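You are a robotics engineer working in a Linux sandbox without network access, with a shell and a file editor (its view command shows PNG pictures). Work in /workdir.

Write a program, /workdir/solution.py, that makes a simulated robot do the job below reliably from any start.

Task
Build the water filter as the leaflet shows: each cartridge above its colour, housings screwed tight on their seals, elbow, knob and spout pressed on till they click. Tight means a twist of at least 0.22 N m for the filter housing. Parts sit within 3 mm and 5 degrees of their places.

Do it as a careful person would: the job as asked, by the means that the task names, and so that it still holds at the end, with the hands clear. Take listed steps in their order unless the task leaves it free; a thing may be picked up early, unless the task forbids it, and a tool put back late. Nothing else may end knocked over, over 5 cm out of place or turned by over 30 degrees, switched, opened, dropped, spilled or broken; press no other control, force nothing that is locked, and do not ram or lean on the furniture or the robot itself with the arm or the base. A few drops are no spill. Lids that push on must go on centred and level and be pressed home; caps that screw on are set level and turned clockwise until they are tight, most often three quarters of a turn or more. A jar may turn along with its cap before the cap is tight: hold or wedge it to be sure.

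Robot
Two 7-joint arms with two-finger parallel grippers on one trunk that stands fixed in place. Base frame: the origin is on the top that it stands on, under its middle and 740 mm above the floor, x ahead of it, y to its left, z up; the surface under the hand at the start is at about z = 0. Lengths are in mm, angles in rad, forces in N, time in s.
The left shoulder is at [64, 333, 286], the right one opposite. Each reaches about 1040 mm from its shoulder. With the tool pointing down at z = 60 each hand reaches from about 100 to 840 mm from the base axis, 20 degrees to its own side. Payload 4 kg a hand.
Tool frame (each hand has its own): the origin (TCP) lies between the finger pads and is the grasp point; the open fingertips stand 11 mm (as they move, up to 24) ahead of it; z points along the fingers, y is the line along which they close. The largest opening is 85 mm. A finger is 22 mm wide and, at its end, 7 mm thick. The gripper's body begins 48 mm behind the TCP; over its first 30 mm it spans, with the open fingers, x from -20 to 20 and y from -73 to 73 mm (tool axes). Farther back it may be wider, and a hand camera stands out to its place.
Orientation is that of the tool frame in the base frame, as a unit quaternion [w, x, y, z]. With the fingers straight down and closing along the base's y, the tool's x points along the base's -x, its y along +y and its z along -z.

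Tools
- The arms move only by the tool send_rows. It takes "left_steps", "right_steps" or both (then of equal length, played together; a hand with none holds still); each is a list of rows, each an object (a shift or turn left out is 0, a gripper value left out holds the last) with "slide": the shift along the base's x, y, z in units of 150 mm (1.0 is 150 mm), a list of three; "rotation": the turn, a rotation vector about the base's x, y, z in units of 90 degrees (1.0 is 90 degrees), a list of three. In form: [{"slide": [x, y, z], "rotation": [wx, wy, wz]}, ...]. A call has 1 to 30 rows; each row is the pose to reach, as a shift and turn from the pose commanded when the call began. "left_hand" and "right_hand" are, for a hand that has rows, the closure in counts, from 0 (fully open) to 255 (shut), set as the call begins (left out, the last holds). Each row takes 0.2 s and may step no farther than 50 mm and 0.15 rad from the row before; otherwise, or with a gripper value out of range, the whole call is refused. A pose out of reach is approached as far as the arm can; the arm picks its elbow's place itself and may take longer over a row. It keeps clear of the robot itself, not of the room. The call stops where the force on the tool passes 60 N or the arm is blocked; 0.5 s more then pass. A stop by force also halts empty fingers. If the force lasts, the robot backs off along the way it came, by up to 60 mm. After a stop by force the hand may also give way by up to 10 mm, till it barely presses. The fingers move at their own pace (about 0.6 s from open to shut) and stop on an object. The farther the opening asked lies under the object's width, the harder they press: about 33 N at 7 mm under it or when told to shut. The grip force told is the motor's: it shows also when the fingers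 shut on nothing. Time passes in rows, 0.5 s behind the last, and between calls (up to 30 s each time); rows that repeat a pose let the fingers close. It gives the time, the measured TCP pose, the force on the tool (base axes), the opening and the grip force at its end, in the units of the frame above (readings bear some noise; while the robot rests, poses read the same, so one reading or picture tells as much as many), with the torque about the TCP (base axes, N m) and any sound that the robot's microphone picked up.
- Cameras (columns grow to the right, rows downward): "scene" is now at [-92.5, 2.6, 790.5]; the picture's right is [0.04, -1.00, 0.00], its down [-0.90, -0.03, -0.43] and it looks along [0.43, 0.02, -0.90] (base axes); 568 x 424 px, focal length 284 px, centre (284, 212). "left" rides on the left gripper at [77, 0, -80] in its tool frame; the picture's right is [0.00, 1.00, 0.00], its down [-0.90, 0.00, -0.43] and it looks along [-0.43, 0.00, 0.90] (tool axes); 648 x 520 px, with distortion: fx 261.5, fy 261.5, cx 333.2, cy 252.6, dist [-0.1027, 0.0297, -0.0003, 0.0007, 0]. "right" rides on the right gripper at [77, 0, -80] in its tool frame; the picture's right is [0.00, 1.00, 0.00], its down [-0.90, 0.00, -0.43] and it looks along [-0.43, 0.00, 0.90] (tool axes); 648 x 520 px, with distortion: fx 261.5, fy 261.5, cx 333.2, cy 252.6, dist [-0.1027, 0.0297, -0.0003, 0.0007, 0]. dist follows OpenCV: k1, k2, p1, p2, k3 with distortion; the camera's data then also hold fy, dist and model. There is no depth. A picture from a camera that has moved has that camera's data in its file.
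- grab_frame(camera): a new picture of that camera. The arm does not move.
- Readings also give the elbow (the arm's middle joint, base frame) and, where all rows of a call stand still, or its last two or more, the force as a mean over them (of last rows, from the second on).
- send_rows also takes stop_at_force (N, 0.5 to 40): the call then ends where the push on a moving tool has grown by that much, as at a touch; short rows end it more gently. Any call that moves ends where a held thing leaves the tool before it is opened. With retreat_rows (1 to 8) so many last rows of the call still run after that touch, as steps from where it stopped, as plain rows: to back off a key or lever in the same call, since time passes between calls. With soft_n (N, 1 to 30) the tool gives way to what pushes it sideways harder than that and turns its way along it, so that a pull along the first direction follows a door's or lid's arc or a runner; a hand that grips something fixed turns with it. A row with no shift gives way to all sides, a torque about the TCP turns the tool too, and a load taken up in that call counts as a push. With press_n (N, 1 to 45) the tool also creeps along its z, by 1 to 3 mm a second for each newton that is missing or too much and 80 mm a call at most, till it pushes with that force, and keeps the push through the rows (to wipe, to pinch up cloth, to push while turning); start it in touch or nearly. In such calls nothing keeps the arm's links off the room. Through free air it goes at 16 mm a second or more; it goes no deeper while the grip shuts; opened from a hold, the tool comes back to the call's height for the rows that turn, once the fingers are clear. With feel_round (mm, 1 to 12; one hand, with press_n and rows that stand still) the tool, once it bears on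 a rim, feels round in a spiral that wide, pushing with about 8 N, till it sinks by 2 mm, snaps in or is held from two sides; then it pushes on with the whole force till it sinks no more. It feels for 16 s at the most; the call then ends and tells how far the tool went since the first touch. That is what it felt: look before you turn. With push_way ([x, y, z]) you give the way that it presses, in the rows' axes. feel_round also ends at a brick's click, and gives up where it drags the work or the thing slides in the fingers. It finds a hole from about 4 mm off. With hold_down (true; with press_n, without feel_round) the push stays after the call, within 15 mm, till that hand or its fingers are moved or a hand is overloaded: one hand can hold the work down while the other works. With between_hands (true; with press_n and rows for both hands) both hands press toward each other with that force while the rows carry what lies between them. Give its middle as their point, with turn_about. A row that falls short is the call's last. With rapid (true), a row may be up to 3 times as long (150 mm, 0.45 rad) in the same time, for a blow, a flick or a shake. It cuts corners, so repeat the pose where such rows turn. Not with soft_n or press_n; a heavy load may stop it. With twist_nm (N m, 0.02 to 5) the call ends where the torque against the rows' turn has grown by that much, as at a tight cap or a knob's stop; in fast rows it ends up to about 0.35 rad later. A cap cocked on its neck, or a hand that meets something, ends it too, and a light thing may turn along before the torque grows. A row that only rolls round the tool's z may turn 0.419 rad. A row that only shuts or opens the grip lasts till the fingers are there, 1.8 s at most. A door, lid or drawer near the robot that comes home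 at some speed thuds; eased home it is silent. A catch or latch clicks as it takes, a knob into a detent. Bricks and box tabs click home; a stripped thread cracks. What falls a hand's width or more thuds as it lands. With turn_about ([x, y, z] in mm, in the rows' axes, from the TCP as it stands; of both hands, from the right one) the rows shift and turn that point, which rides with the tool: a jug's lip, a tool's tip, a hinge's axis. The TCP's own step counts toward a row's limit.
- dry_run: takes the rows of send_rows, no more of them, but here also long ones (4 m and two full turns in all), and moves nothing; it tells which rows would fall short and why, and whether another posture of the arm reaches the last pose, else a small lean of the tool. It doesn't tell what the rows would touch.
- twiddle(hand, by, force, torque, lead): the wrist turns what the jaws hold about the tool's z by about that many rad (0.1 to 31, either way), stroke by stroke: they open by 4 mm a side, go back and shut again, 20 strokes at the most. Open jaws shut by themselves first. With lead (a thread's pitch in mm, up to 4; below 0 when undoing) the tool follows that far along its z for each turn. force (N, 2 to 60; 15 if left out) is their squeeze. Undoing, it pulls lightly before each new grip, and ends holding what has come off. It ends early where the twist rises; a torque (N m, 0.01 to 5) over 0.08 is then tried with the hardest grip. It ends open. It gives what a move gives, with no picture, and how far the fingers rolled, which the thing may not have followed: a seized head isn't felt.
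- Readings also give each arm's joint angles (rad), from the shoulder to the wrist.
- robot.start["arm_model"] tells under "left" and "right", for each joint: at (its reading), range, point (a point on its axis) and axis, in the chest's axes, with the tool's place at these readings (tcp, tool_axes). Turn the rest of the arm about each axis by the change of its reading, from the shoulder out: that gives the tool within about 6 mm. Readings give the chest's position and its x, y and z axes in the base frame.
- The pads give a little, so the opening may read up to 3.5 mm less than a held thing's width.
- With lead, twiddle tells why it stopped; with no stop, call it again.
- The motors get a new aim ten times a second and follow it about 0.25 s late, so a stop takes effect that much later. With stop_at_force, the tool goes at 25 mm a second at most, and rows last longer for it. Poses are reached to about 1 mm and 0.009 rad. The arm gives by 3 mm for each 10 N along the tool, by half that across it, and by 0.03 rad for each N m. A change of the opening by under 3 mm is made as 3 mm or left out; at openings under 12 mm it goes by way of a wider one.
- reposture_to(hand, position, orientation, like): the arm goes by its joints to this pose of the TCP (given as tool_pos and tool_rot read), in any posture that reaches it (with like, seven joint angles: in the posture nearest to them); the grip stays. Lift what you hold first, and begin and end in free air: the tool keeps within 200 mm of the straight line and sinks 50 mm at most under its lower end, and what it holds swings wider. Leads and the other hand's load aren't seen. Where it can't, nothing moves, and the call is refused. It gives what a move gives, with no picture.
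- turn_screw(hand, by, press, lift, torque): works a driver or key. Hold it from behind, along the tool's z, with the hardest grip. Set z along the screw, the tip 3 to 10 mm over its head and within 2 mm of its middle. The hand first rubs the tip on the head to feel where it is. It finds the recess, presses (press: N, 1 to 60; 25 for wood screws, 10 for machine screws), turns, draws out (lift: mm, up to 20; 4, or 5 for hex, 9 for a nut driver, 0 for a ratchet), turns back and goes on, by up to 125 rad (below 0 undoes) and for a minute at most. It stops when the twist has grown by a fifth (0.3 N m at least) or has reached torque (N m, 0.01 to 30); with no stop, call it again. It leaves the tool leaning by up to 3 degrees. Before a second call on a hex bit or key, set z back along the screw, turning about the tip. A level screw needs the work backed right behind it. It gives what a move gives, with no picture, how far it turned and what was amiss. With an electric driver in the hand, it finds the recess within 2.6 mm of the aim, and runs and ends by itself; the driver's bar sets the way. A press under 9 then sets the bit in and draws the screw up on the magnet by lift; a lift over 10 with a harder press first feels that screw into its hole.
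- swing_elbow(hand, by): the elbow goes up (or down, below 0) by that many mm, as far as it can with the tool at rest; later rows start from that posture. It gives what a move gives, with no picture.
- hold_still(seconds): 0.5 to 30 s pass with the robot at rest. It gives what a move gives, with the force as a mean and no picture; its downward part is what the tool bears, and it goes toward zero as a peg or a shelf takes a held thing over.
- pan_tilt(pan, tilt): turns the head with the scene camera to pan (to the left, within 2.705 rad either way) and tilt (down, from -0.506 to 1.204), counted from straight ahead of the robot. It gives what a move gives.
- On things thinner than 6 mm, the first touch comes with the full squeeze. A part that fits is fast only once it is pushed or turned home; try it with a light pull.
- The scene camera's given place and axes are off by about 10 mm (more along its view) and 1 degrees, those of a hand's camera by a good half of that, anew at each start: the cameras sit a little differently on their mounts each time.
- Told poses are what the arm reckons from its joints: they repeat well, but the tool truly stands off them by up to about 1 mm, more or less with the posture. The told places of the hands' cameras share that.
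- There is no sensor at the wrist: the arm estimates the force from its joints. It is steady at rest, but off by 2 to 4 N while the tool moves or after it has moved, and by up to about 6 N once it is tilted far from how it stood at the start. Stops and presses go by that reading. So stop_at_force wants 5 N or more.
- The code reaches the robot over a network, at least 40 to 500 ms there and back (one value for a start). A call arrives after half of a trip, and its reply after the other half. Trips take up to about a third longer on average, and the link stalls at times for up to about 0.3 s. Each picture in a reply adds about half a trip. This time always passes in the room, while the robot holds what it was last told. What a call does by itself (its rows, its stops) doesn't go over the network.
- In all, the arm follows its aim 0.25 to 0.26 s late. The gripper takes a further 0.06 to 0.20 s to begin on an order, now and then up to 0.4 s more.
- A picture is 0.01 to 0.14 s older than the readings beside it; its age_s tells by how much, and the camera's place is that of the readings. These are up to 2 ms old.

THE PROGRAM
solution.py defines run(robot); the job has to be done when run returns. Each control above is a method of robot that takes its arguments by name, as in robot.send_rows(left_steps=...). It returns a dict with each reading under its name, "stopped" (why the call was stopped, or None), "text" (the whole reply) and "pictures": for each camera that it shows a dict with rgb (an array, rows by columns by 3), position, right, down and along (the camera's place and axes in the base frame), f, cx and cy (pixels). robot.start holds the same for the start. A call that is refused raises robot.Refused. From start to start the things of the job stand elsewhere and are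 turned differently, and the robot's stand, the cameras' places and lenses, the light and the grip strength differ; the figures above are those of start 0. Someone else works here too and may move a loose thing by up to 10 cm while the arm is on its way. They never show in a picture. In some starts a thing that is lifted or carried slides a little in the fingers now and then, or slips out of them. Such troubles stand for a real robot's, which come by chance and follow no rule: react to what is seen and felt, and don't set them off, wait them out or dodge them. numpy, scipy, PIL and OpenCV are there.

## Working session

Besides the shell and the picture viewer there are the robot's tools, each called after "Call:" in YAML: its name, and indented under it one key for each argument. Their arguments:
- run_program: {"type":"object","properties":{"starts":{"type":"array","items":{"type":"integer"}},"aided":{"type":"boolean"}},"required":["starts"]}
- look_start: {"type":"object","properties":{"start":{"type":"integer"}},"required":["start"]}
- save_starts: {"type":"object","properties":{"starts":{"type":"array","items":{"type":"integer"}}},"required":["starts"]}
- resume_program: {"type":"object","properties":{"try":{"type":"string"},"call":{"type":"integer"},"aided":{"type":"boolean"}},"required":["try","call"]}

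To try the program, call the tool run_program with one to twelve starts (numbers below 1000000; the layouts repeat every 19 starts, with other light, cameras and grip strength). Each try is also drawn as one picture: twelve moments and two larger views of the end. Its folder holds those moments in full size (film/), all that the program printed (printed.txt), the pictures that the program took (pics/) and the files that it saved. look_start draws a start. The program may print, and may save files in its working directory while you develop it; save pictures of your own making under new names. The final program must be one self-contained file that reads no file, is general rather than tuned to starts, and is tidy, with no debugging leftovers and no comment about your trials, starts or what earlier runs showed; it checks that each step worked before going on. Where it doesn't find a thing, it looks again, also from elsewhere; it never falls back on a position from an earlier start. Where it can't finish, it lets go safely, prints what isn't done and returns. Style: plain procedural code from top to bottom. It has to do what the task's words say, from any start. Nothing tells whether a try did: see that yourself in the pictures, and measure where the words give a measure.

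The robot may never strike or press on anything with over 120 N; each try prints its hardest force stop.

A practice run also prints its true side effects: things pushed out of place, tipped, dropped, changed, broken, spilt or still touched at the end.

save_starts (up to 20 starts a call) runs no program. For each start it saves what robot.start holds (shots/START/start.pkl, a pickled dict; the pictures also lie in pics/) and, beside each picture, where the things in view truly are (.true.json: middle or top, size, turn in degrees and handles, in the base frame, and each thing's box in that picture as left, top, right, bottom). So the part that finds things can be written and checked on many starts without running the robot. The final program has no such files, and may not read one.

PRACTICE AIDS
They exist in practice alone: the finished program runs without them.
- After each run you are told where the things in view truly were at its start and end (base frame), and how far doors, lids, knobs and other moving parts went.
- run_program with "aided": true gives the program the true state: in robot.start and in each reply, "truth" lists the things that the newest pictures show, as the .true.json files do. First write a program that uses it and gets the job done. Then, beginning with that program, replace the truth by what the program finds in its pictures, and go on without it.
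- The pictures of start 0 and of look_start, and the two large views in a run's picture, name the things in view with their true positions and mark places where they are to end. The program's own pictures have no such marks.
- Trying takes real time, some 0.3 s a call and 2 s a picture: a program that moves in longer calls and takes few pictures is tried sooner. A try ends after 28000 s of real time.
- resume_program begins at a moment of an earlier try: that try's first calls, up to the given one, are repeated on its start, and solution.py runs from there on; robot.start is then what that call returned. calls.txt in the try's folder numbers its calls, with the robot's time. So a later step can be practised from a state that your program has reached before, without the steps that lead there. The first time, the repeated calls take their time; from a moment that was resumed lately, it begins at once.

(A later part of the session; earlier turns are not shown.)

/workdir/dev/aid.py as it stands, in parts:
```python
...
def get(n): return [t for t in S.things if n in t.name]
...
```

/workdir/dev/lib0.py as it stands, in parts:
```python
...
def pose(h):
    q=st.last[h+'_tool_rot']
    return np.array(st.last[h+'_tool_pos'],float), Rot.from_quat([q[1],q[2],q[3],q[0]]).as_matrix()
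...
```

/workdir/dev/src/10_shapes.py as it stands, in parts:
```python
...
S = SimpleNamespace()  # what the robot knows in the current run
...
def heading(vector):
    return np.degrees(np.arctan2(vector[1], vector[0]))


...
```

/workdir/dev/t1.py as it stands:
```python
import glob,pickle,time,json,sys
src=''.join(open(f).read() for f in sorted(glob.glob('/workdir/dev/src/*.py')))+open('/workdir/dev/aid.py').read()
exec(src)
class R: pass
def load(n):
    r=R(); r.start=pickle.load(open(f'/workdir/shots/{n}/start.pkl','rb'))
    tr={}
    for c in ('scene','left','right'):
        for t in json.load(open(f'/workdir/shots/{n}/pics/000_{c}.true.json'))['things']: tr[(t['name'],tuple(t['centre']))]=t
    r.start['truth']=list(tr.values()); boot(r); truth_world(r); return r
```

```bash
cd /workdir/dev; cat v0.py mont.py fing.py ba1.py; ls ../runs ../runs/018_start0 ../runs/018_start0/pics | head -100; cat ../shots/0/pics/000_scene.true.json | head -c 5000
```

```text
import numpy as np, cv2, pickle, json
from scipy.spatial.transform import Rotation as Rot
from scipy.optimize import least_squares
np.set_printoptions(precision=2,suppress=True,linewidth=170)
def loadpic(f):
    p=json.load(open(f.replace('.png','.json'))); p={k:(np.array(v) if isinstance(v,list) else v) for k,v in p.items()}
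    p['rgb']=cv2.imread(f)[:,:,::-1].copy(); return p
def cam(p,c=np.zeros(6)):
    R=np.array([p['right'],p['down'],p['along']]).T
    u,_,v=np.linalg.svd(R); R=u@v
    return dict(R=R@Rot.from_rotvec(c[3:]).as_matrix(),t=p['position']+R@c[:3],f=p['f'],c=np.array([p['cx'],p['cy']]),d=p.get('dist',np.zeros(5)))
def proj(c,P):
    q=(np.asarray(P,float)-c['t'])@c['R']; x=q[...,0]/q[...,2]; y=q[...,1]/q[...,2]
    k1,k2,p1,p2,k3=c['d']; r=x*x+y*y; s=1+k1*r+k2*r*r
    return np.stack([x*s+2*p1*x*y+p2*(r+2*x*x),y*s+p1*(r+2*y*y)+2*p2*x*y],-1)*c['f']+c['c']
def ray(c,uv):
    uv=np.asarray(uv,float).reshape(-1,1,2)
    K=np.array([[c['f'],0,c['c'][0]],[0,c['f'],c['c'][1]],[0,0,1]])
    n=cv2.undistortPointsIter(uv,K,np.asarray(c['d'],float),None,None,(3,30,1e-6))[:,0]
    return np.c_[n,np.ones(len(n))]@c['R'].T
def onz(c,uv,z):
    d=ray(c,uv); return c['t']+d*((z-c['t'][2])/d[:,2])[:,None]
def rect(p,c,x0,x1,y0,y1,z,s=3):
    X,Y=np.meshgrid(np.arange(x1,x0,-1/s),np.arange(y1,y0,-1/s),indexing='ij')
    uv=proj(c,np.stack([X,Y,X*0+z],-1)).astype(np.float32)
    return cv2.remap(p['rgb'],uv[...,0],uv[...,1],cv2.INTER_CUBIC)
def save(f,im): cv2.imwrite(f,np.ascontiguousarray(im[:,:,::-1]))
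def samp(im,uv):
    sh=uv.shape[:-1]; uv=uv.reshape(len(uv),-1,2).astype(np.float32)
    o=cv2.remap(im,uv[...,0],uv[...,1],cv2.INTER_LINEAR,borderMode=cv2.BORDER_REPLICATE)
    return o.reshape(sh+im.shape[2:])
def ring(c,r,z,n=48):
    a=np.arange(n)*2*np.pi/n
    return np.c_[c[0]+r*np.cos(a),c[1]+r*np.sin(a),np.full(n,z)]
def lathe(c,prof,n=48): return np.vstack([ring(c,r,z,n) for r,z in prof])
def outline(c,P,sp=3):
    q=(P-c['t'])@c['R']
    if q[:,2].min()<15: return None
    n=(q[:,:2]/q[:,2:]).astype(np.float32)
    h=cv2.convexHull(n*100,returnPoints=False)[:,0]; j=np.roll(h,-1)
    L=np.linalg.norm(n[j]-n[h],axis=1)*c['f']; cum=np.r_[0,np.cumsum(L)]
    m=int(np.clip(cum[-1]/sp,8,600)); s=(np.arange(m)+.5)*cum[-1]/m
    k=np.searchsorted(cum,s)-1; lam=(s-cum[k])/L[k]
    a,b=h[k],j[k]
    lam=lam*q[a,2]/(lam*q[a,2]+(1-lam)*q[b,2])
    X=P[a]+(P[b]-P[a])*lam[:,None]
    uv=proj(c,X); t=proj(c,X+1e-3*(P[b]-P[a]))-uv; t/=np.linalg.norm(t,axis=1)[:,None]+1e-12
    qq=(X-c['t'])@c['R']; ok=np.hypot(qq[:,0],qq[:,1])/qq[:,2]<1.9
    return dict(a=a,b=b,lam=lam,uv=uv,n=np.c_[t[:,1],-t[:,0]],ok=ok&(uv[:,0]>3)&(uv[:,0]<644)&(uv[:,1]>3)&(uv[:,1]<516))
def findedge(ch,uv,n,w,pol=1):
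    s=np.arange(-w-1.5,w+1.51,.5); t=np.c_[-n[:,1],n[:,0]]
    pr=sum(samp(ch,uv[:,None]+s[None,:,None]*n[:,None]+k*t[:,None]) for k in (-1,0,1))/3
    g=(pr[:,:-4]-pr[:,4:]); s=s[2:-2]
    g=np.linalg.norm(g,axis=2) if g.ndim==3 else (g*pol if pol else abs(g))
    k=np.argmax((g*np.exp(-.5*(s/w)**2))[:,1:-1],1)+1; r=np.arange(len(k))
    for _ in range(2): k=np.clip(k+np.where(g[r,k+1]>g[r,k],1,np.where(g[r,k-1]>g[r,k],-1,0)),1,len(s)-2)
    a,b,c=g[r,k-1],g[r,k],g[r,k+1]
    return s[k]+.5*np.clip(.5*(a-c)/np.minimum(a-2*b+c,-1e-9),-1,1),b
import sys
from PIL import Image, ImageDraw
def mont(files,out,cols=2,scale=1.0,rot=0,crop=None):
    ims=[]
    for f in files:
        im=Image.open(f).convert('RGB')
        if crop: im=im.crop(crop)
        if rot: im=im.rotate(rot,expand=True)
        im=im.resize((int(im.width*scale),int(im.height*scale)),Image.LANCZOS)
        ImageDraw.Draw(im).text((3,3),'/'.join(f.split('/')[-3:]),fill=(255,255,0))
        ims.append(im)
    w=max(i.width for i in ims);h=max(i.height for i in ims)
    W=Image.new('RGB',(w*min(cols,len(ims)),h*((len(ims)+cols-1)//cols)))
    for i,im in enumerate(ims): W.paste(im,((i%cols)*w,(i//cols)*h))
    W.save(out)
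if __name__=='__main__':
    import argparse
    a=argparse.ArgumentParser(); a.add_argument('f',nargs='+'); a.add_argument('-o',default='/tmp/m.png'); a.add_argument('-c',type=int,default=2); a.add_argument('-s',type=float,default=1); a.add_argument('-r',type=int,default=0); a.add_argument('-x',default=None)
    a=a.parse_args(); mont(a.f,a.o,a.c,a.s,a.r,tuple(map(int,a.x.split(','))) if a.x else None)
import sys; sys.path.insert(0,'dev')
from v0 import *
from scipy.sparse import lil_matrix
A=.4441
MR=np.array([[0,1,0],[-np.cos(A),0,-np.sin(A)],[-np.sin(A),0,np.cos(A)]]).T
def tcam(m):
    return dict(R=Rot.from_rotvec(m[3:]*.01).as_matrix()@MR,t=np.array([77,0,-80.])+m[:3],f=261.5,c=np.array([333.2,252.6]),d=np.array([-0.1027,0.0297,-0.0003,0.0007,0]))
if __name__=='__main__':
  uv=np.array([(420.5,297),(435.5,297),(450,351.5),(437,390),(413.5,327)]); X=np.array([(11,42.6,11),(11,49.6,11),(11,42.6,-26.5),(-11,42.6,-26.5),(-11,42.6,11)])
  r=least_squares(lambda m:np.r_[(proj(tcam(m),X)-uv).ravel(),m[3:]],np.zeros(6)); print(r.x,r.fun)
  c=tcam(r.x)
  segs=[((422,297,11),(434,297,11)),((414,323,-8),(419.5,299,9)),((436.5,387,-11),(415,331,-11)),((436.5,298.5,11),(440.5,306,11)),((463,330,7),(477,352,7)),((501,368.5,7),(518,372.5,7)),((420,438,19.5),(443,393,19.5)),((486.5,422,19.5),(466,486,19.5)),((540,513,-13.5),(502,427,-13.5)),((360,414.5,-14),(384,414.5,-14)),((338,420,-14),(356,415.5,-14)),((565,386,13.5),(625,440,13.5))]
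  def bp(u,v,x):
      d=ray(c,[u,v])[0]; return c['t']+d*(x-c['t'][0])/d[0]
  S=np.array([[bp(*a),bp(*b)] for a,b in segs]); print(S.reshape(-1,6))
  S0=S.copy()
  pics=[loadpic(f'shots/{s}/pics/000_{h}.png') for s in range(39) for h in('left','right')]
  CH=[-p['rgb'].astype(np.float32).mean(2) for p in pics]
  def pts(S):
      o=[];t=[];k=[];l=[];sg=[]
      for i,(a,b) in enumerate(S):
          n=NS[i]; lam=(np.arange(n)+.5)/n
          for s in(1,-1):
              o.append((a+(b-a)*lam[:,None])*[1,s,1]); t.append(np.tile((b-a)*[1,s,1]*s,(n,1))); k+=[i]*n
      return np.vstack(o),np.vstack(t),np.array(k)
  NS=[int(np.hypot(a[0]-b[0],a[1]-b[1])/3) for a,b in segs]
  def normals(c,P,T):
      uv=proj(c,P); t=proj(c,P+1e-3*T)-uv; t/=np.linalg.norm(t,axis=1)[:,None]; return uv,np.c_[t[:,1],-t[:,0]]
  P,T,K=pts(S); M=[]
  for ch in CH:
      g=cv2.GaussianBlur(-np.sqrt(-ch),(0,0),2); best=None
      uv,n=normals(tcam(np.zeros(6)),P,T); c0=tcam(np.zeros(6))
      g3=np.stack(np.meshgrid(*[np.arange(-12,12.1,1.5)]*3),-1).reshape(-1,3)
      U=proj(c0,P[None,::3]-g3[:,None]); sc=(np.clip(samp(g,U-3*n[::3])-samp(g,U+3*n[::3]),-1,3)*(U[...,1]<517)).sum(1)
      M.append(np.r_[g3[np.argmax(sc)],0,0,0])
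  M=np.array(M)
  for it,w in enumerate((6,4,3,3,3,2,2,2)):
      P,T,K=pts(S); obs=[]
      for i,ch in enumerate(CH):
          uv,n=normals(tcam(M[i]),P,T); d,s=findedge(ch,uv,n,w); ok=(s>12)&(uv[:,1]<515)&(uv[:,0]>4)&(uv[:,0]<643)
          obs.append((ok,n[ok],(uv+n*d[:,None])[ok]))
      def res1(i,m,P):
          ok,n,t=obs[i]; return ((proj(tcam(m),P[ok])-t)*n).sum(1)
      def prior(S,M):
          return np.r_[(S-S0).ravel()*.05,30*(S[2,:,1]-42.6),30*(S[2,:,0]+11),30*(S[0,:,2]-11),30*(S[0,0,0]-S[0,1,0])]
      for gn in range(3):
          P=pts(S)[0]; N=S.size; H=np.zeros((N+6*len(M),)*2); g=np.zeros(len(H)); allr=[]
          dP=[pts(S+1e-3*np.eye(N)[j].reshape(S.shape))[0]-P for j in range(N)]; dP=np.array(dP)/1e-3
          for i in range(len(M)):
              r=res1(i,M[i],P); ok=obs[i][0]; wt=1/(1+(r/max(.3,w/6))**2); allr.append(r)
              Jm=np.array([(res1(i,M[i]+1e-3*e,P)-r)/1e-3 for e in np.eye(6)]).T
              JP=np.array([(res1(i,M[i],P+1e-3*e)-r)/1e-3 for e in np.eye(3)]).T
              J=np.c_[np.einsum('jnk,nk->nj',dP[:,ok],JP),Jm]; ix=np.r_[np.arange(N),N+6*i+np.arange(6)]
              H[np.ix_(ix,ix)]+=J.T@(J*wt[:,None]); g[ix]+=J.T@(r*wt)
              pw=np.array([.01]*3+[.3]*3); H[ix[N:],ix[N:]]+=pw; g[ix[N:]]+=pw*M[i]
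          r=prior(S,M); J=np.array([(prior(S+1e-3*e.reshape(S.shape),M)-r)/1e-3 for e in np.eye(N)]).T
          H[:N,:N]+=J.T@J*10+np.eye(N)*(1e6 if it<1 else .1); g[:N]+=J.T@r*10
          d=-np.linalg.solve(H,g); S=S+d[:N].reshape(S.shape); M=M+d[N:].reshape(-1,6)
      print(w,np.median(abs(np.concatenate(allr))))
  print(S.reshape(-1,6)); print('mean',M.mean(0),'sd',M.std(0)); print(M[:8]); print(np.array([np.median(abs(r)) for r in allr]))
  kk=np.concatenate([K[o[0]] for o in obs]); rr=np.concatenate(allr); print([(k,(kk==k).sum(),np.median(abs(rr[kk==k])).round(2)) for k in range(len(S))])
  m=M[1]; print('start0 right in cam frame',MR.T@m[:3],MR.T@m[3:])
  pickle.dump((S,M),open('dev/fing.pkl','wb'))

  ims=[]
  for i in (14,0,9,33):
    im=cv2.resize((255*(pics[i]['rgb']/255)**.6).astype(np.uint8),None,fx=3,fy=3,interpolation=cv2.INTER_CUBIC)
    for u in proj(tcam(M[i]),pts(S)[0]): cv2.circle(im,tuple(int(v) for v in u*3+1.5),1,(255,0,0),-1)
    ims.append(im[860:1560,950:1800])
  save('/tmp/a.png',np.vstack([np.hstack(ims[:2]),np.hstack(ims[2:])]))
import sys; sys.path.insert(0,'dev')
from v0 import *
import glob
L=pickle.load(open('runs/004_start0/log.pkl','rb'))
MR=np.array([[0,1,0],[-np.cos(.4441),0,-np.sin(.4441)],[-np.sin(.4441),0,np.cos(.4441)]]).T
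pics=[]
for l in L[:13]:
    p=dict(l['pic'])
    if sys.argv[1]=='tool':
        Rc=np.array([p['right'],p['down'],p['along']]).T
        p['position']=l['read']['right_tool_pos']+Rc@MR.T@np.array([77,0,-80])
    pics.append(p)
G=dict(tx=0,ty=0,tz=0,rx=0,ry=0,rz=0,x=365,y=10,yaw=0,H=32,hx=45,hy=165,n0=85,n1=0,n2=-85,nx=0,nr=18,nz=46,pr=3.5,pz=46,ex=0,ey=143,er=11,ez=46,kx=-22,ky=-143,kr=4,kz=50,sx=22,sy=-143,sr=11,sz=46)
def build(g):
    o={}
    rho=3; pts=[]
    for sx in(-1,1):
        for sy in(-1,1):
            c=[sx*(g['hx']-rho),sy*(g['hy']-rho)]
            pts.append(lathe(c,[(rho*np.cos(a),g['H']-rho+rho*np.sin(a)) for a in np.linspace(0,1.5,5)]+[(rho,8)],12))
    o['box']=np.vstack(pts)
    for i in range(3):
        o['n%d'%i]=ring([g['nx'],g['n%d'%i]],g['nr'],g['nz'])
        o['p%d'%i]=ring([g['nx'],g['n%d'%i]],g['pr'],g['pz'])
    o['e']=lathe([g['ex'],g['ey']],[(g['er'],g['H']),(g['er'],g['ez'])])
    o['k']=lathe([g['kx'],g['ky']],[(g['kr'],g['H']+3),(g['kr'],g['kz']-.8),(g['kr']-.8,g['kz'])])
    o['s']=ring([g['sx'],g['sy']],g['sr'],g['sz'])
    R=Rot.from_rotvec([0,0,g['yaw']]).as_matrix()
    return {k:v@R.T+[g['x'],g['y'],0] for k,v in o.items()}
def cc(g): return np.array([g[k] for k in('tx','ty','tz','rx','ry','rz')])*[1,1,1,.01,.01,.01]
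def chans(p):
    f=p['rgb'].astype(np.float32); R,Gr,B=f[...,0],f[...,1],f[...,2]
    return dict(box=(R+B)/2,n=-f.mean(2),p=f.mean(2),e=B-R+(B-Gr)*.5,k=(R+Gr)/2-B,s=f)
CH=[chans(p) for p in pics]
def step(free,w,use):
    obs=[];B=build(G)
    for i,p in enumerate(pics):
        c=cam(p,cc(G))
        for k,P in B.items():
            if k[0] not in use: continue
            o=outline(c,P)
            if o is None: continue
            ok=o['ok']&(o['uv'][:,1]<285)
            if k=='box': ok&=(P[o['a'],2]>20)&(P[o['b'],2]>20)
            if ok.sum()<3: continue
            d,s=findedge(CH[i]['box' if k=='box' else k[0]],o['uv'][ok],o['n'][ok],w)
            g=s>6
            obs.append((i,k,o['a'][ok][g],o['b'][ok][g],o['lam'][ok][g],o['n'][ok][g],(o['uv'][ok]+o['n'][ok]*d[:,None])[g]))
    def res(x):
        g=dict(G); g.update(zip(free,x)); B=build(g); cs=[cam(p,cc(g)) for p in pics]
        return np.concatenate([((proj(cs[i],B[k][a]*(1-l[:,None])+B[k][b]*l[:,None])-t)*n).sum(1) for i,k,a,b,l,n,t in obs])
    r=least_squares(res,[G[k] for k in free],loss='cauchy',f_scale=max(.4,w/6),max_nfev=15)
    G.update(zip(free,r.x)); print(w,np.median(abs(r.fun)).round(3),len(r.fun)); return obs
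C=['tx','ty','tz','rx','ry','rz']
for w in(20,14,8): step(C+['H','ex','ey'],w,'be')
for w in(8,6,4): step(C+['H','x','y','yaw','ex','ey','ez','n0','n1','n2','nx','nr','nz','kx','ky','kz'],w,'benk')
for w in(4,3,2,2): obs=step([k for k in G if k not in('hy',)],w,'benkps')
print({k:round(float(v),2) for k,v in G.items()})
B=build(G); ims=[]
for i in (6,9):
    im=cv2.resize(pics[i]['rgb'],None,fx=3,fy=3,interpolation=cv2.INTER_CUBIC); c=cam(pics[i],cc(G))
    for k,P in B.items():
        o=outline(c,P)
        if o:
            for u in o['uv'][o['ok']]: cv2.circle(im,tuple(int(v) for v in u*3+1.5),1,(255,0,0),-1)
    ims.append(im[270:780,540:1440])
save('/tmp/a.png',np.hstack(ims)[::-1,::-1])
../runs:
002_start0
003_start0
004_start0
006_start14
007_start0
008_start0
009_start0
010_start0
011_start0
012_start0
013_start0
014_start0
015_start0
016_start0
017_start0
018_start0
019_start0
020_start0
021_start0

../runs/018_start0:
calls.txt
film
film.png
log.pkl
pics
printed.txt
solution.py

../runs/018_start0/pics:
215_right.json
215_right.png
216_right.json
216_right.png
223_right.json
223_right.png
227_right.json
227_right.png
229_right.json
229_right.png
231_right.json
231_right.png
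233_right.json
233_right.png
235_right.json
235_right.png
237_right.json
237_right.png
240_right.json
240_right.png
245_right.json
245_right.png
253_right.json
253_right.png
256_right.json
256_right.png
259_right.json
259_right.png
262_right.json
262_right.png
270_right.json
270_right.png
273_right.json
273_right.png
275_right.json
275_right.png
277_right.json
277_right.png
279_right.json
279_right.png
282_right.json
282_right.png
284_right.json
284_right.png
287_right.json
287_right.png
291_right.json
291_right.png
294_right.json
294_right.png
298_right.json
298_right.png
{"time_s": 0.0, "things": [{"name": "housing seal", "centre": [253.0, 78.0, 19.0], "size": [53.0, 53.0, 5.0], "yaw": -89.0, "tilt": 0, "foot_top_z": [16.0, 21.0], "box": [250, 206, 269, 224]}, {"name": "sediment cartridge", "centre": [411.0, -310.0, 40.0], "size": [33.0, 33.0, 80.0], "yaw": 155.0, "tilt": 0, "foot_top_z": [0.0, 80.0], "box": [379, 156, 399, 180]}, {"name": "housing seal", "centre": [254.0, -7.0, 19.0], "size": [53.0, 53.0, 5.0], "yaw": -89.0, "tilt": 0, "foot_top_z": [16.0, 21.0], "box": [279, 207, 298, 224]}, {"name": "carbon cartridge", "centre": [97.0, 16.0, 40.0], "size": [33.0, 33.0, 80.0], "yaw": 74.0, "tilt": 0, "foot_top_z": [0.0, 80.0], "box": [272, 256, 285, 271]}, {"name": "housing seal", "centre": [255.0, -92.0, 19.0], "size": [53.0, 53.0, 5.0], "yaw": -89.0, "tilt": 0, "foot_top_z": [16.0, 21.0], "box": [308, 207, 327, 225]}, {"name": "mineral cartridge", "centre": [263.0, -244.0, 40.0], "size": [33.0, 33.0, 80.0], "yaw": -15.0, "tilt": 0, "foot_top_z": [0.0, 80.0], "box": [362, 200, 382, 223]}, {"name": "filter housing", "centre": [437.0, 371.0, 26.0], "size": [54.0, 54.0, 92.0], "yaw": -2.0, "tilt": 92, "foot_top_z": [-2.0, 54.0], "box": [165, 143, 182, 175]}, {"name": "filter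 housing", "centre": [345.0, 261.0, 26.0], "size": [54.0, 54.0, 92.0], "yaw": 100.0, "tilt": 92, "foot_top_z": [-2.0, 54.0], "box": [185, 174, 219, 194]}, {"name": "filter housing", "centre": [239.0, 303.0, 26.0], "size": [54.0, 54.0, 92.0], "yaw": 94.0, "tilt": 92, "foot_top_z": [-2.0, 54.0], "box": [163, 206, 201, 225]}, {"name": "inlet elbow", "centre": [169.0, -48.0, 8.0], "size": [18.0, 35.0, 42.0], "yaw": 158.0, "tilt": 90, "foot_top_z": [-2.0, 19.0], "box": [294, 236, 311, 250]}, {"name": "valve knob", "centre": [473.0, -189.0, 12.0], "size": [27.0, 27.0, 23.0], "yaw": 31.0, "tilt": 0, "foot_top_z": [0.0, 23.0], "box": [341, 151, 351, 162]}, {"name": "swivel spout", "centre": [452.0, -253.0, 9.0], "size": [23.0, 68.0, 130.0], "yaw": -77.0, "tilt": 94, "foot_top_z": [-8.0, 26.0], "box": [347, 154, 386, 172]}, {"name": "filter base", "centre": [365.0, 10.0, 25.0], "size": [330.0, 90.0, 50.0], "yaw": -90.0, "tilt": 0, "foot_top_z": [0.0, 50.0], "box": [229, 167, 339, 199]}, {"name": "seal board", "centre": [254.0, -7.0, 12.0], "size": [340.0, 68.0, 24.0], "yaw": -89.0, "tilt": 0, "foot_top_z": [0.0, 24.0], "box": [230, 206, 347, 229]}, {"name": "filter leaflet", "centre": [610.0, 123.0, 133.0], "size": [420.0, 193.0, 265.0], "yaw": -87.0, "tilt": 0, "foot_top_z": [0.0, 265.0], "box": [178, 39, 322, 147]}, {"name": "tap cover", "centre": [400.0, -385.0, 19.0], "size": [48.0, 48.0, 38.0], "yaw": -90.0, "tilt": 0, "foot_top_z": [0.0, 39.0], "box": [401, 166, 422, 186]}]}
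```

View /workdir/start0/pics/000_scene.png

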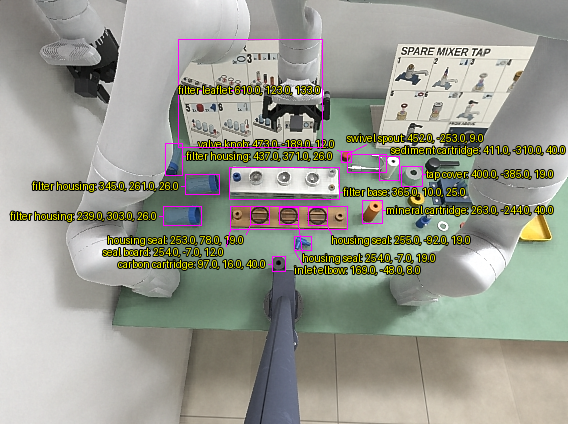

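View /workdir/start0/pics/000_left.png

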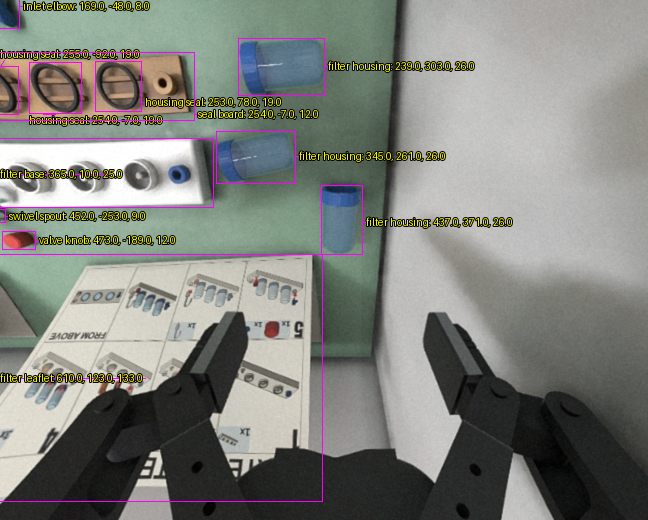

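```bash
cd /workdir; cat > /tmp/h.py <<'E'
import pickle,sys,numpy as np
for r in sys.argv[1:]:
    L=pickle.load(open(f'runs/{r}/log.pkl','rb')); print(r,len(L))
    for i,l in enumerate(L):
        o=l['out']
        if o and o.get('heard'): print('  ',i,l['name'],o['clock'],o['heard'],o.get('right_tool_pos'),o.get('right_contact_force'),o.get('right_grip_width'),{k:v for k,v in l['args'].items() if 'steps' not in k},o['stopped'])
E
python3 /tmp/h.py 018_start0 019_start0 020_start0 021_start0; cat dev/e4.py; cat runs/018_start0/printed.txt | cut -c1-260 | head -90
```

```text
018_start0 77
   19 send_rows 437.2 snap [341.8, -131.6, 68.1] [-3.7, -2.1, 29.7] 26.4 {'press_n': 30, 'push_way': [0, 0, -1]} None
   60 send_rows 533.8 snap [356.2, 151.8, 81.0] [-5.0, -9.5, 20.8] 35.2 {'press_n': 20, 'push_way': [0, 0, -1]} None
019_start0 56
020_start0 15
   9 send_rows 664.3 snap [388.5, -153.7, 91.5] [-0.4, -4.6, 19.1] 22.0 {'press_n': 20, 'push_way': [0, 0, -1]} None
021_start0 44
   6 send_rows 677.6 pop [390.3, -149.6, 75.7] [-1.4, 0.1, 0.1] 22.8 {} None
   28 send_rows 711.0 pop [356.2, 153.0, 80.6] [3.9, -0.3, 0.6] 35.2 {'right_hand': 255} None
def setup(robot):
    boot(robot); start_truth(0); B=S.base.pose
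    for i,t in enumerate(sorted(get('housing seal'),key=lambda t:-t.pose[1,3])): t.pose=B@shift(0,NECKS[i],DECK)
    for i,n in enumerate(('sediment','carbon','mineral')): get(n)[0].pose=B@shift(0,NECKS[i],DECK)
    return B
def stage(t,goals):
    while True:
        t0=time.time(); m=plan_next_move(t,goals); show(m); print('took',round(time.time()-t0,1),m.last,m.put.target[:3,3],m.put.target[:3,2]); h=m.pick.hand
        do_pick(t,m.pick); tool=do_hover(t,h,m.put)
        if m.last: return h,tool,m
        glide(h,shift(z=18)@tool,10); tell(glide(h,shift(z=-4)@tool,2,stop_at_force=8),h,'down'); print(tru(h,t.name))
        do_release(t,h,m.put.target,m.pick.grip.width+12); refresh([h])
def exp(robot):
    B=setup(robot); call('pan_tilt',pan=0.3,tilt=-0.5); snap('scene'); call('pan_tilt',pan=0,tilt=1.13)
    t=sorted(get('filter housing'),key=lambda t:t.pose[1,3])[0]; goal=B@shift(2,NECKS[0],DECK+5)
    h,tool,m=stage(t,turned_round(goal))
    glide(h,shift(z=22)@tool,10); print(tru(h,t.name))
    tell(glide(h,shift(z=-4)@tool,2,stop_at_force=8),h,'down'); print(tru(h,t.name))
plan right tilt 0 z [-0.  0. -1.] x [ 0.87 -0.5  -0.  ] open 50.0 cost 1.0 0.8 put z [ 0.  0. -1.]
took 0.8 True [ 341. -133.   38.] [0. 0. 1.]
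grip t 410.9 p [468.8, -245.0, 30.6] F [-0.7, -0.2, -0.2] T [0.01, 0.16, 0.15] w 26.4 33.4 | None |  []
[([469.0, -246.0, 71.0], 31.0, 0, [60.0, 83.0])]
hover [([340.0, -134.0, 85.0], -59.0, 0, [73.0, 97.0])]
[([341.0, -134.0, 68.0], -59.0, 0, [56.0, 80.0])]
down t 428.0 p [341.4, -132.3, 69.7] F [1.9, 1.3, 1.3] T [-0.06, 0.25, 0.01] w 26.4 32.3 | stopped in row 12 (right hand): the force on the tool changed by as much as was asked; the commanded pose now lies on the row's line, as far along as the tool got |  []
[([341.0, -133.0, 51.0], -60.0, 0, [39.0, 62.0])]
press t 431.1 p [341.7, -132.3, 69.6] F [0.8, 0.4, 9.1] T [0.04, 0.21, 0.03] w 26.4 33.0 | None |  []
[([341.0, -133.0, 51.0], -60.0, 0, [39.0, 62.0])] {}
press t 434.2 p [341.9, -131.8, 69.2] F [-0.7, -0.7, 19.2] T [-0.04, 0.25, 0.06] w 26.4 32.5 | None |  []
[([341.0, -133.0, 51.0], -60.0, 0, [39.0, 62.0])] {}
press t 437.2 p [341.8, -131.6, 68.1] F [-3.7, -2.1, 29.7] T [0.0, 0.12, 0.1] w 26.4 33.1 | None |  [('heard', 'snap')]
[([341.0, -133.0, 50.0], -60.0, 0, [38.0, 61.0])] {'heard': 'snap'}
released [([341.0, -133.0, 50.0], -60.0, 0, [38.0, 61.0])]
plan right tilt 45 z [-0.26 -0.66 -0.71] x [-0.26 -0.66  0.71] open 58.5 cost 3.0 8.5 put z [ 0.71  0.01 -0.71]
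took 3.4 False [251.38 142.98  11.  ] [0. 0. 1.]
grip t 477.2 p [176.6, -28.4, 26.6] F [0.5, -0.3, 0.6] T [0.15, 0.19, 0.02] w 35.2 32.6 | None |  []
[([170.0, -48.0, 68.0], 161.0, 90, [57.0, 79.0])]
hover [([253.0, 151.0, 67.0], 176.0, 1, [46.0, 89.0])]
down t 494.1 p [233.3, 151.8, 51.9] F [-1.0, -1.1, 6.6] T [-0.16, 0.32, 0.32] w 35.2 33.0 | None |  []
[([253.0, 152.0, 31.0], 176.0, 1, [10.0, 52.0])]
released [([253.0, 152.0, 31.0], 176.0, 0, [10.0, 52.0])]
plan right tilt 0 z [-0. -0. -1.] x [ 1.    0.02 -0.  ] open 58.5 cost 0.9 0.8 put z [-0. -0. -1.]
took 0.3 True [365. 153.  37.] [0. 0. 1.]
grip t 512.0 p [250.5, 151.5, 55.3] F [0.1, -1.6, 1.1] T [0.31, 0.1, 0.07] w 35.2 33.3 | None |  []
[([254.0, 151.0, 91.0], 177.0, 0, [70.0, 112.0])]
hover [([357.0, 154.0, 92.0], -95.0, 1, [71.0, 113.0])]
[([357.0, 155.0, 76.0], -95.0, 1, [55.0, 97.0])]
down t 527.8 p [356.5, 152.1, 82.4] F [0.4, -0.8, 1.4] T [0.11, 0.2, 0.11] w 35.2 32.8 | stopped in row 12 (right hand): the force on the tool changed by as much as was asked; the commanded pose now lies on the row's line, as far along as the tool got |  []
[([357.0, 154.0, 58.0], -95.0, 1, [37.0, 80.0])]
press t 530.8 p [356.5, 152.3, 82.2] F [-1.4, -3.7, 9.3] T [0.04, 0.17, 0.08] w 35.2 32.5 | None |  []
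[([357.0, 154.0, 58.0], -95.0, 0, [37.0, 79.0])] {}
press t 533.8 p [356.2, 151.8, 81.0] F [-5.0, -9.5, 20.8] T [0.04, 0.1, 0.06] w 35.2 33.1 | None |  [('heard', 'snap')]
[([357.0, 154.0, 57.0], -95.0, 0, [36.0, 78.0])] {'heard': 'snap'}
press t 536.9 p [356.4, 153.9, 76.5] F [-5.4, -8.4, 27.0] T [-0.09, 0.12, -0.01] w 35.2 32.9 | None |  []
[([357.0, 154.0, 57.0], -95.0, 0, [36.0, 78.0])] {}
released [([357.0, 154.0, 57.0], -95.0, 0, [36.0, 78.0])]
real time 102
```

```bash
cd /workdir; cat dev/e5.py; cat runs/021_start0/printed.txt | cut -c1-300; head -5 runs/021_start0/calls.txt; cat runs/021_start0/solution.py | tail -40
```

```text
def exp(robot):
    B=setup(robot); h='right'; t=get('spout')[0]
    sorted(get('filter housing'),key=lambda t:t.pose[1,3])[0].pose=B@shift(0,85,39)
    get('knob')[0].pose=B@shift(*STEM,38); get('elbow')[0].pose=B@shift(*INLET,36)@turn('z',180)
    S.furniture.append(block((0,-270,0),(100,270,400),shift(490,-520)@turn('y',25)))
    P=B@shift(*OUTLET,36)@turn('z',180); t.pose=P
    def test(P,t,w,d):
        set_width(h,0); print(tru(h,t.name)); T=tool_pose(h)
        for a in (4,8,12):
            tell(glide(h,P@turn('z',a*d)@inverse(P)@T),h,'turn'); print(tru(h,t.name))
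        glide(h,T); print(tru(h,t.name))
        tell(glide(h,shift(z=4)@T,1),h,'pull'); print(tru(h,t.name)); glide(h,T)
        do_release(t,h,P,w)
    tool=P@shift(z=30)@turn('z',270)@turn('y',180-60)@shift(0,0,6.5-tip_reach(22))
    if tool[:3,0]@tool_pose(h)[:3,0]<0: tool=tool@turn('z',180)
    set_width(h,36); glide(h,back(tool,40)); glide(h,tool,10); test(P,t,36,1)
    t=get('elbow')[0]; p=choose_pick(h,t,t.pose,grip_families('elbow')[0]) or choose_pick(h,t,t.pose,grip_families('elbow')[1])
    set_width(h,p.opening); travel(h,p.joints,back(p.tool,50)); glide(h,p.tool,10); test(t.pose,t,48,1)
[([367.0, -132.0, 101.0], -97.0, 0, [36.0, 166.0])]
turn t 677.6 p [390.3, -149.6, 75.7] F [-1.4, 0.1, 0.1] T [-0.06, 0.1, 0.2] w 22.8 32.5 | None |  [('heard', 'pop')]
[([367.0, -134.0, 101.0], -93.0, 0, [36.0, 166.0])]
turn t 679.3 p [391.1, -149.5, 75.9] F [-1.0, 3.1, -0.8] T [-0.13, -0.01, 0.1] w 22.8 32.8 | None |  []
[([367.0, -135.0, 101.0], -88.0, 0, [36.0, 166.0])]
turn t 680.9 p [392.1, -148.6, 75.9] F [-0.9, -0.1, -1.6] T [0.01, -0.09, 0.17] w 22.8 32.4 | None |  []
[([367.0, -136.0, 101.0], -85.0, 0, [36.0, 166.0])]
[([366.0, -132.0, 101.0], -97.0, 0, [36.0, 167.0])]
pull t 685.7 p [388.5, -148.9, 80.5] F [-0.6, 1.1, -2.4] T [0.12, -0.04, -0.09] w 22.8 32.6 | None |  []
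[([367.0, -131.0, 106.0], -97.0, 0, [41.0, 171.0])]
released [([366.0, -131.0, 102.0], -98.0, 1, [36.0, 168.0])]
[([357.0, 154.0, 57.0], -94.0, 0, [36.0, 78.0])]
turn t 712.6 p [356.5, 152.7, 80.7] F [0.0, -1.9, 0.5] T [0.23, -0.13, 0.08] w 35.2 32.6 | None |  []
[([357.0, 154.0, 57.0], -90.0, 0, [36.0, 78.0])]
turn t 714.2 p [356.4, 151.6, 80.9] F [3.5, 0.3, -0.5] T [0.17, 0.14, 0.08] w 35.2 32.1 | None |  []
[([356.0, 153.0, 57.0], -86.0, 0, [36.0, 78.0])]
turn t 715.8 p [356.5, 151.5, 80.8] F [2.9, -1.2, 1.7] T [0.08, 0.13, 0.11] w 35.2 32.8 | None |  []
[([357.0, 152.0, 57.0], -82.0, 0, [36.0, 78.0])]
[([356.0, 154.0, 57.0], -94.0, 0, [36.0, 78.0])]
pull t 720.3 p [356.1, 152.8, 83.4] F [3.5, 1.6, -0.9] T [-0.13, 0.12, -0.12] w 35.2 33.4 | None |  []
[([356.0, 154.0, 60.0], -95.0, 0, [39.0, 81.0])]
released [([357.0, 154.0, 58.0], -94.0, 0, [37.0, 79.0])]
real time 43
1 3.5 s reposture_to
2 10.0 s reposture_to
3 11.7 s send_rows
4 12.7 s send_rows
5 14.2 s send_rows
    for i,t in enumerate(sorted(get('housing seal'),key=lambda t:-t.pose[1,3])): t.pose=B@shift(0,NECKS[i],DECK)
    for i,n in enumerate(('sediment','carbon','mineral')): get(n)[0].pose=B@shift(0,NECKS[i],DECK)
    return B
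import pickle, time
class Rec:
    def __init__(s,robot,pics=True):
        s._r=robot; s.start=robot.start; s.Refused=robot.Refused; s.log=[dict(name='start',args={},out=robot.start)]; s.t0=time.time()
    def __getattr__(s,n):
        f=getattr(s._r,n)
        def g(**k):
            t=time.time()
            try: r=f(**k)
            except s.Refused as e:
                s.log.append(dict(name=n,args=k,out=None,err=str(e))); raise
            s.log.append(dict(name=n,args=k,out=r,dt=time.time()-t)); return r
        return g
    def dump(s): pickle.dump(s.log,open('log.pkl','wb')); print('real time',round(time.time()-s.t0))
def exp(robot):
    B=setup(robot); h='right'; t=get('spout')[0]
    sorted(get('filter housing'),key=lambda t:t.pose[1,3])[0].pose=B@shift(0,85,39)
    get('knob')[0].pose=B@shift(*STEM,38); get('elbow')[0].pose=B@shift(*INLET,36)@turn('z',180)
    S.furniture.append(block((0,-270,0),(100,270,400),shift(490,-520)@turn('y',25)))
    P=B@shift(*OUTLET,36)@turn('z',180); t.pose=P
    def test(P,t,w,d):
        set_width(h,0); print(tru(h,t.name)); T=tool_pose(h)
        for a in (4,8,12):
            tell(glide(h,P@turn('z',a*d)@inverse(P)@T),h,'turn'); print(tru(h,t.name))
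        glide(h,T); print(tru(h,t.name))
        tell(glide(h,shift(z=4)@T,1),h,'pull'); print(tru(h,t.name)); glide(h,T)
        do_release(t,h,P,w)
    tool=P@shift(z=30)@turn('z',270)@turn('y',180-60)@shift(0,0,6.5-tip_reach(22))
    if tool[:3,0]@tool_pose(h)[:3,0]<0: tool=tool@turn('z',180)
    set_width(h,36); glide(h,back(tool,40)); glide(h,tool,10); test(P,t,36,1)
    t=get('elbow')[0]; p=choose_pick(h,t,t.pose,grip_families('elbow')[0]) or choose_pick(h,t,t.pose,grip_families('elbow')[1])
    set_width(h,p.opening); travel(h,p.joints,back(p.tool,50)); glide(h,p.tool,10); test(t.pose,t,48,1)

def run(robot):
    robot=Rec(robot)
    try: exp(robot)
    finally: robot.dump()
```

```bash
cd /workdir; python3 dev/mont.py $(for i in 1 2 3 4 5 6 7 8 9; do echo shots/$i/pics/000_scene.png; done) -c 3 -s 1.0 -x 60,20,568,340 -o /tmp/a.png; python3 dev/mont.py $(for i in 10 11 12 13 14 15 16 17 18; do echo shots/$i/pics/000_scene.png; done) -c 3 -s 1.0 -x 60,20,568,340 -o /tmp/b.png
cat > /tmp/h.py <<'E'
exec(open('/workdir/dev/t1.py').read())
for n in range(19):
    r=load(n); s=r.start
    print(n,'base',S.base.pose[:2,3],round(heading(S.base.pose[:3,0])),'board',S.board.pose[:2,3],round(heading(S.board.pose[:3,0])),'L',np.round(s['left_tool_pos']),'R',np.round(s['right_tool_pos']),s['head pan, tilt'], [(t['name'],t['centre'][:2],t['yaw']) for t in s['truth'] if 'leaflet' in t['name']])
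E
python3 /tmp/h.py
```

```text
0 base [365.  10.] 0 board [254.  -7.] 1 L [403. 364. 309.] R [376. -15. 260.] [0.038, 1.129] [('filter leaflet', [610.0, 123.0], -87.0)]
1 base [265.  10.] 0 board [158. -80.] -4 L [412. 355. 316.] R [ 449. -101.  250.] [0.035, 1.07] [('filter leaflet', [511.0, 29.0], -90.0)]
2 base [365.  60.] 0 board [236.  36.] -5 L [396. 373. 319.] R [376. -15. 254.] [0.379, 1.061] [('filter leaflet', [564.0, 55.0], -92.0)]Traceback (most recent call last):
  File "/tmp/h.py", line 3, in <module>
    r=load(n); s=r.start
  File "<string>", line 10, in load
  File "<string>", line 756, in truth_world
IndexError: list index out of range
```

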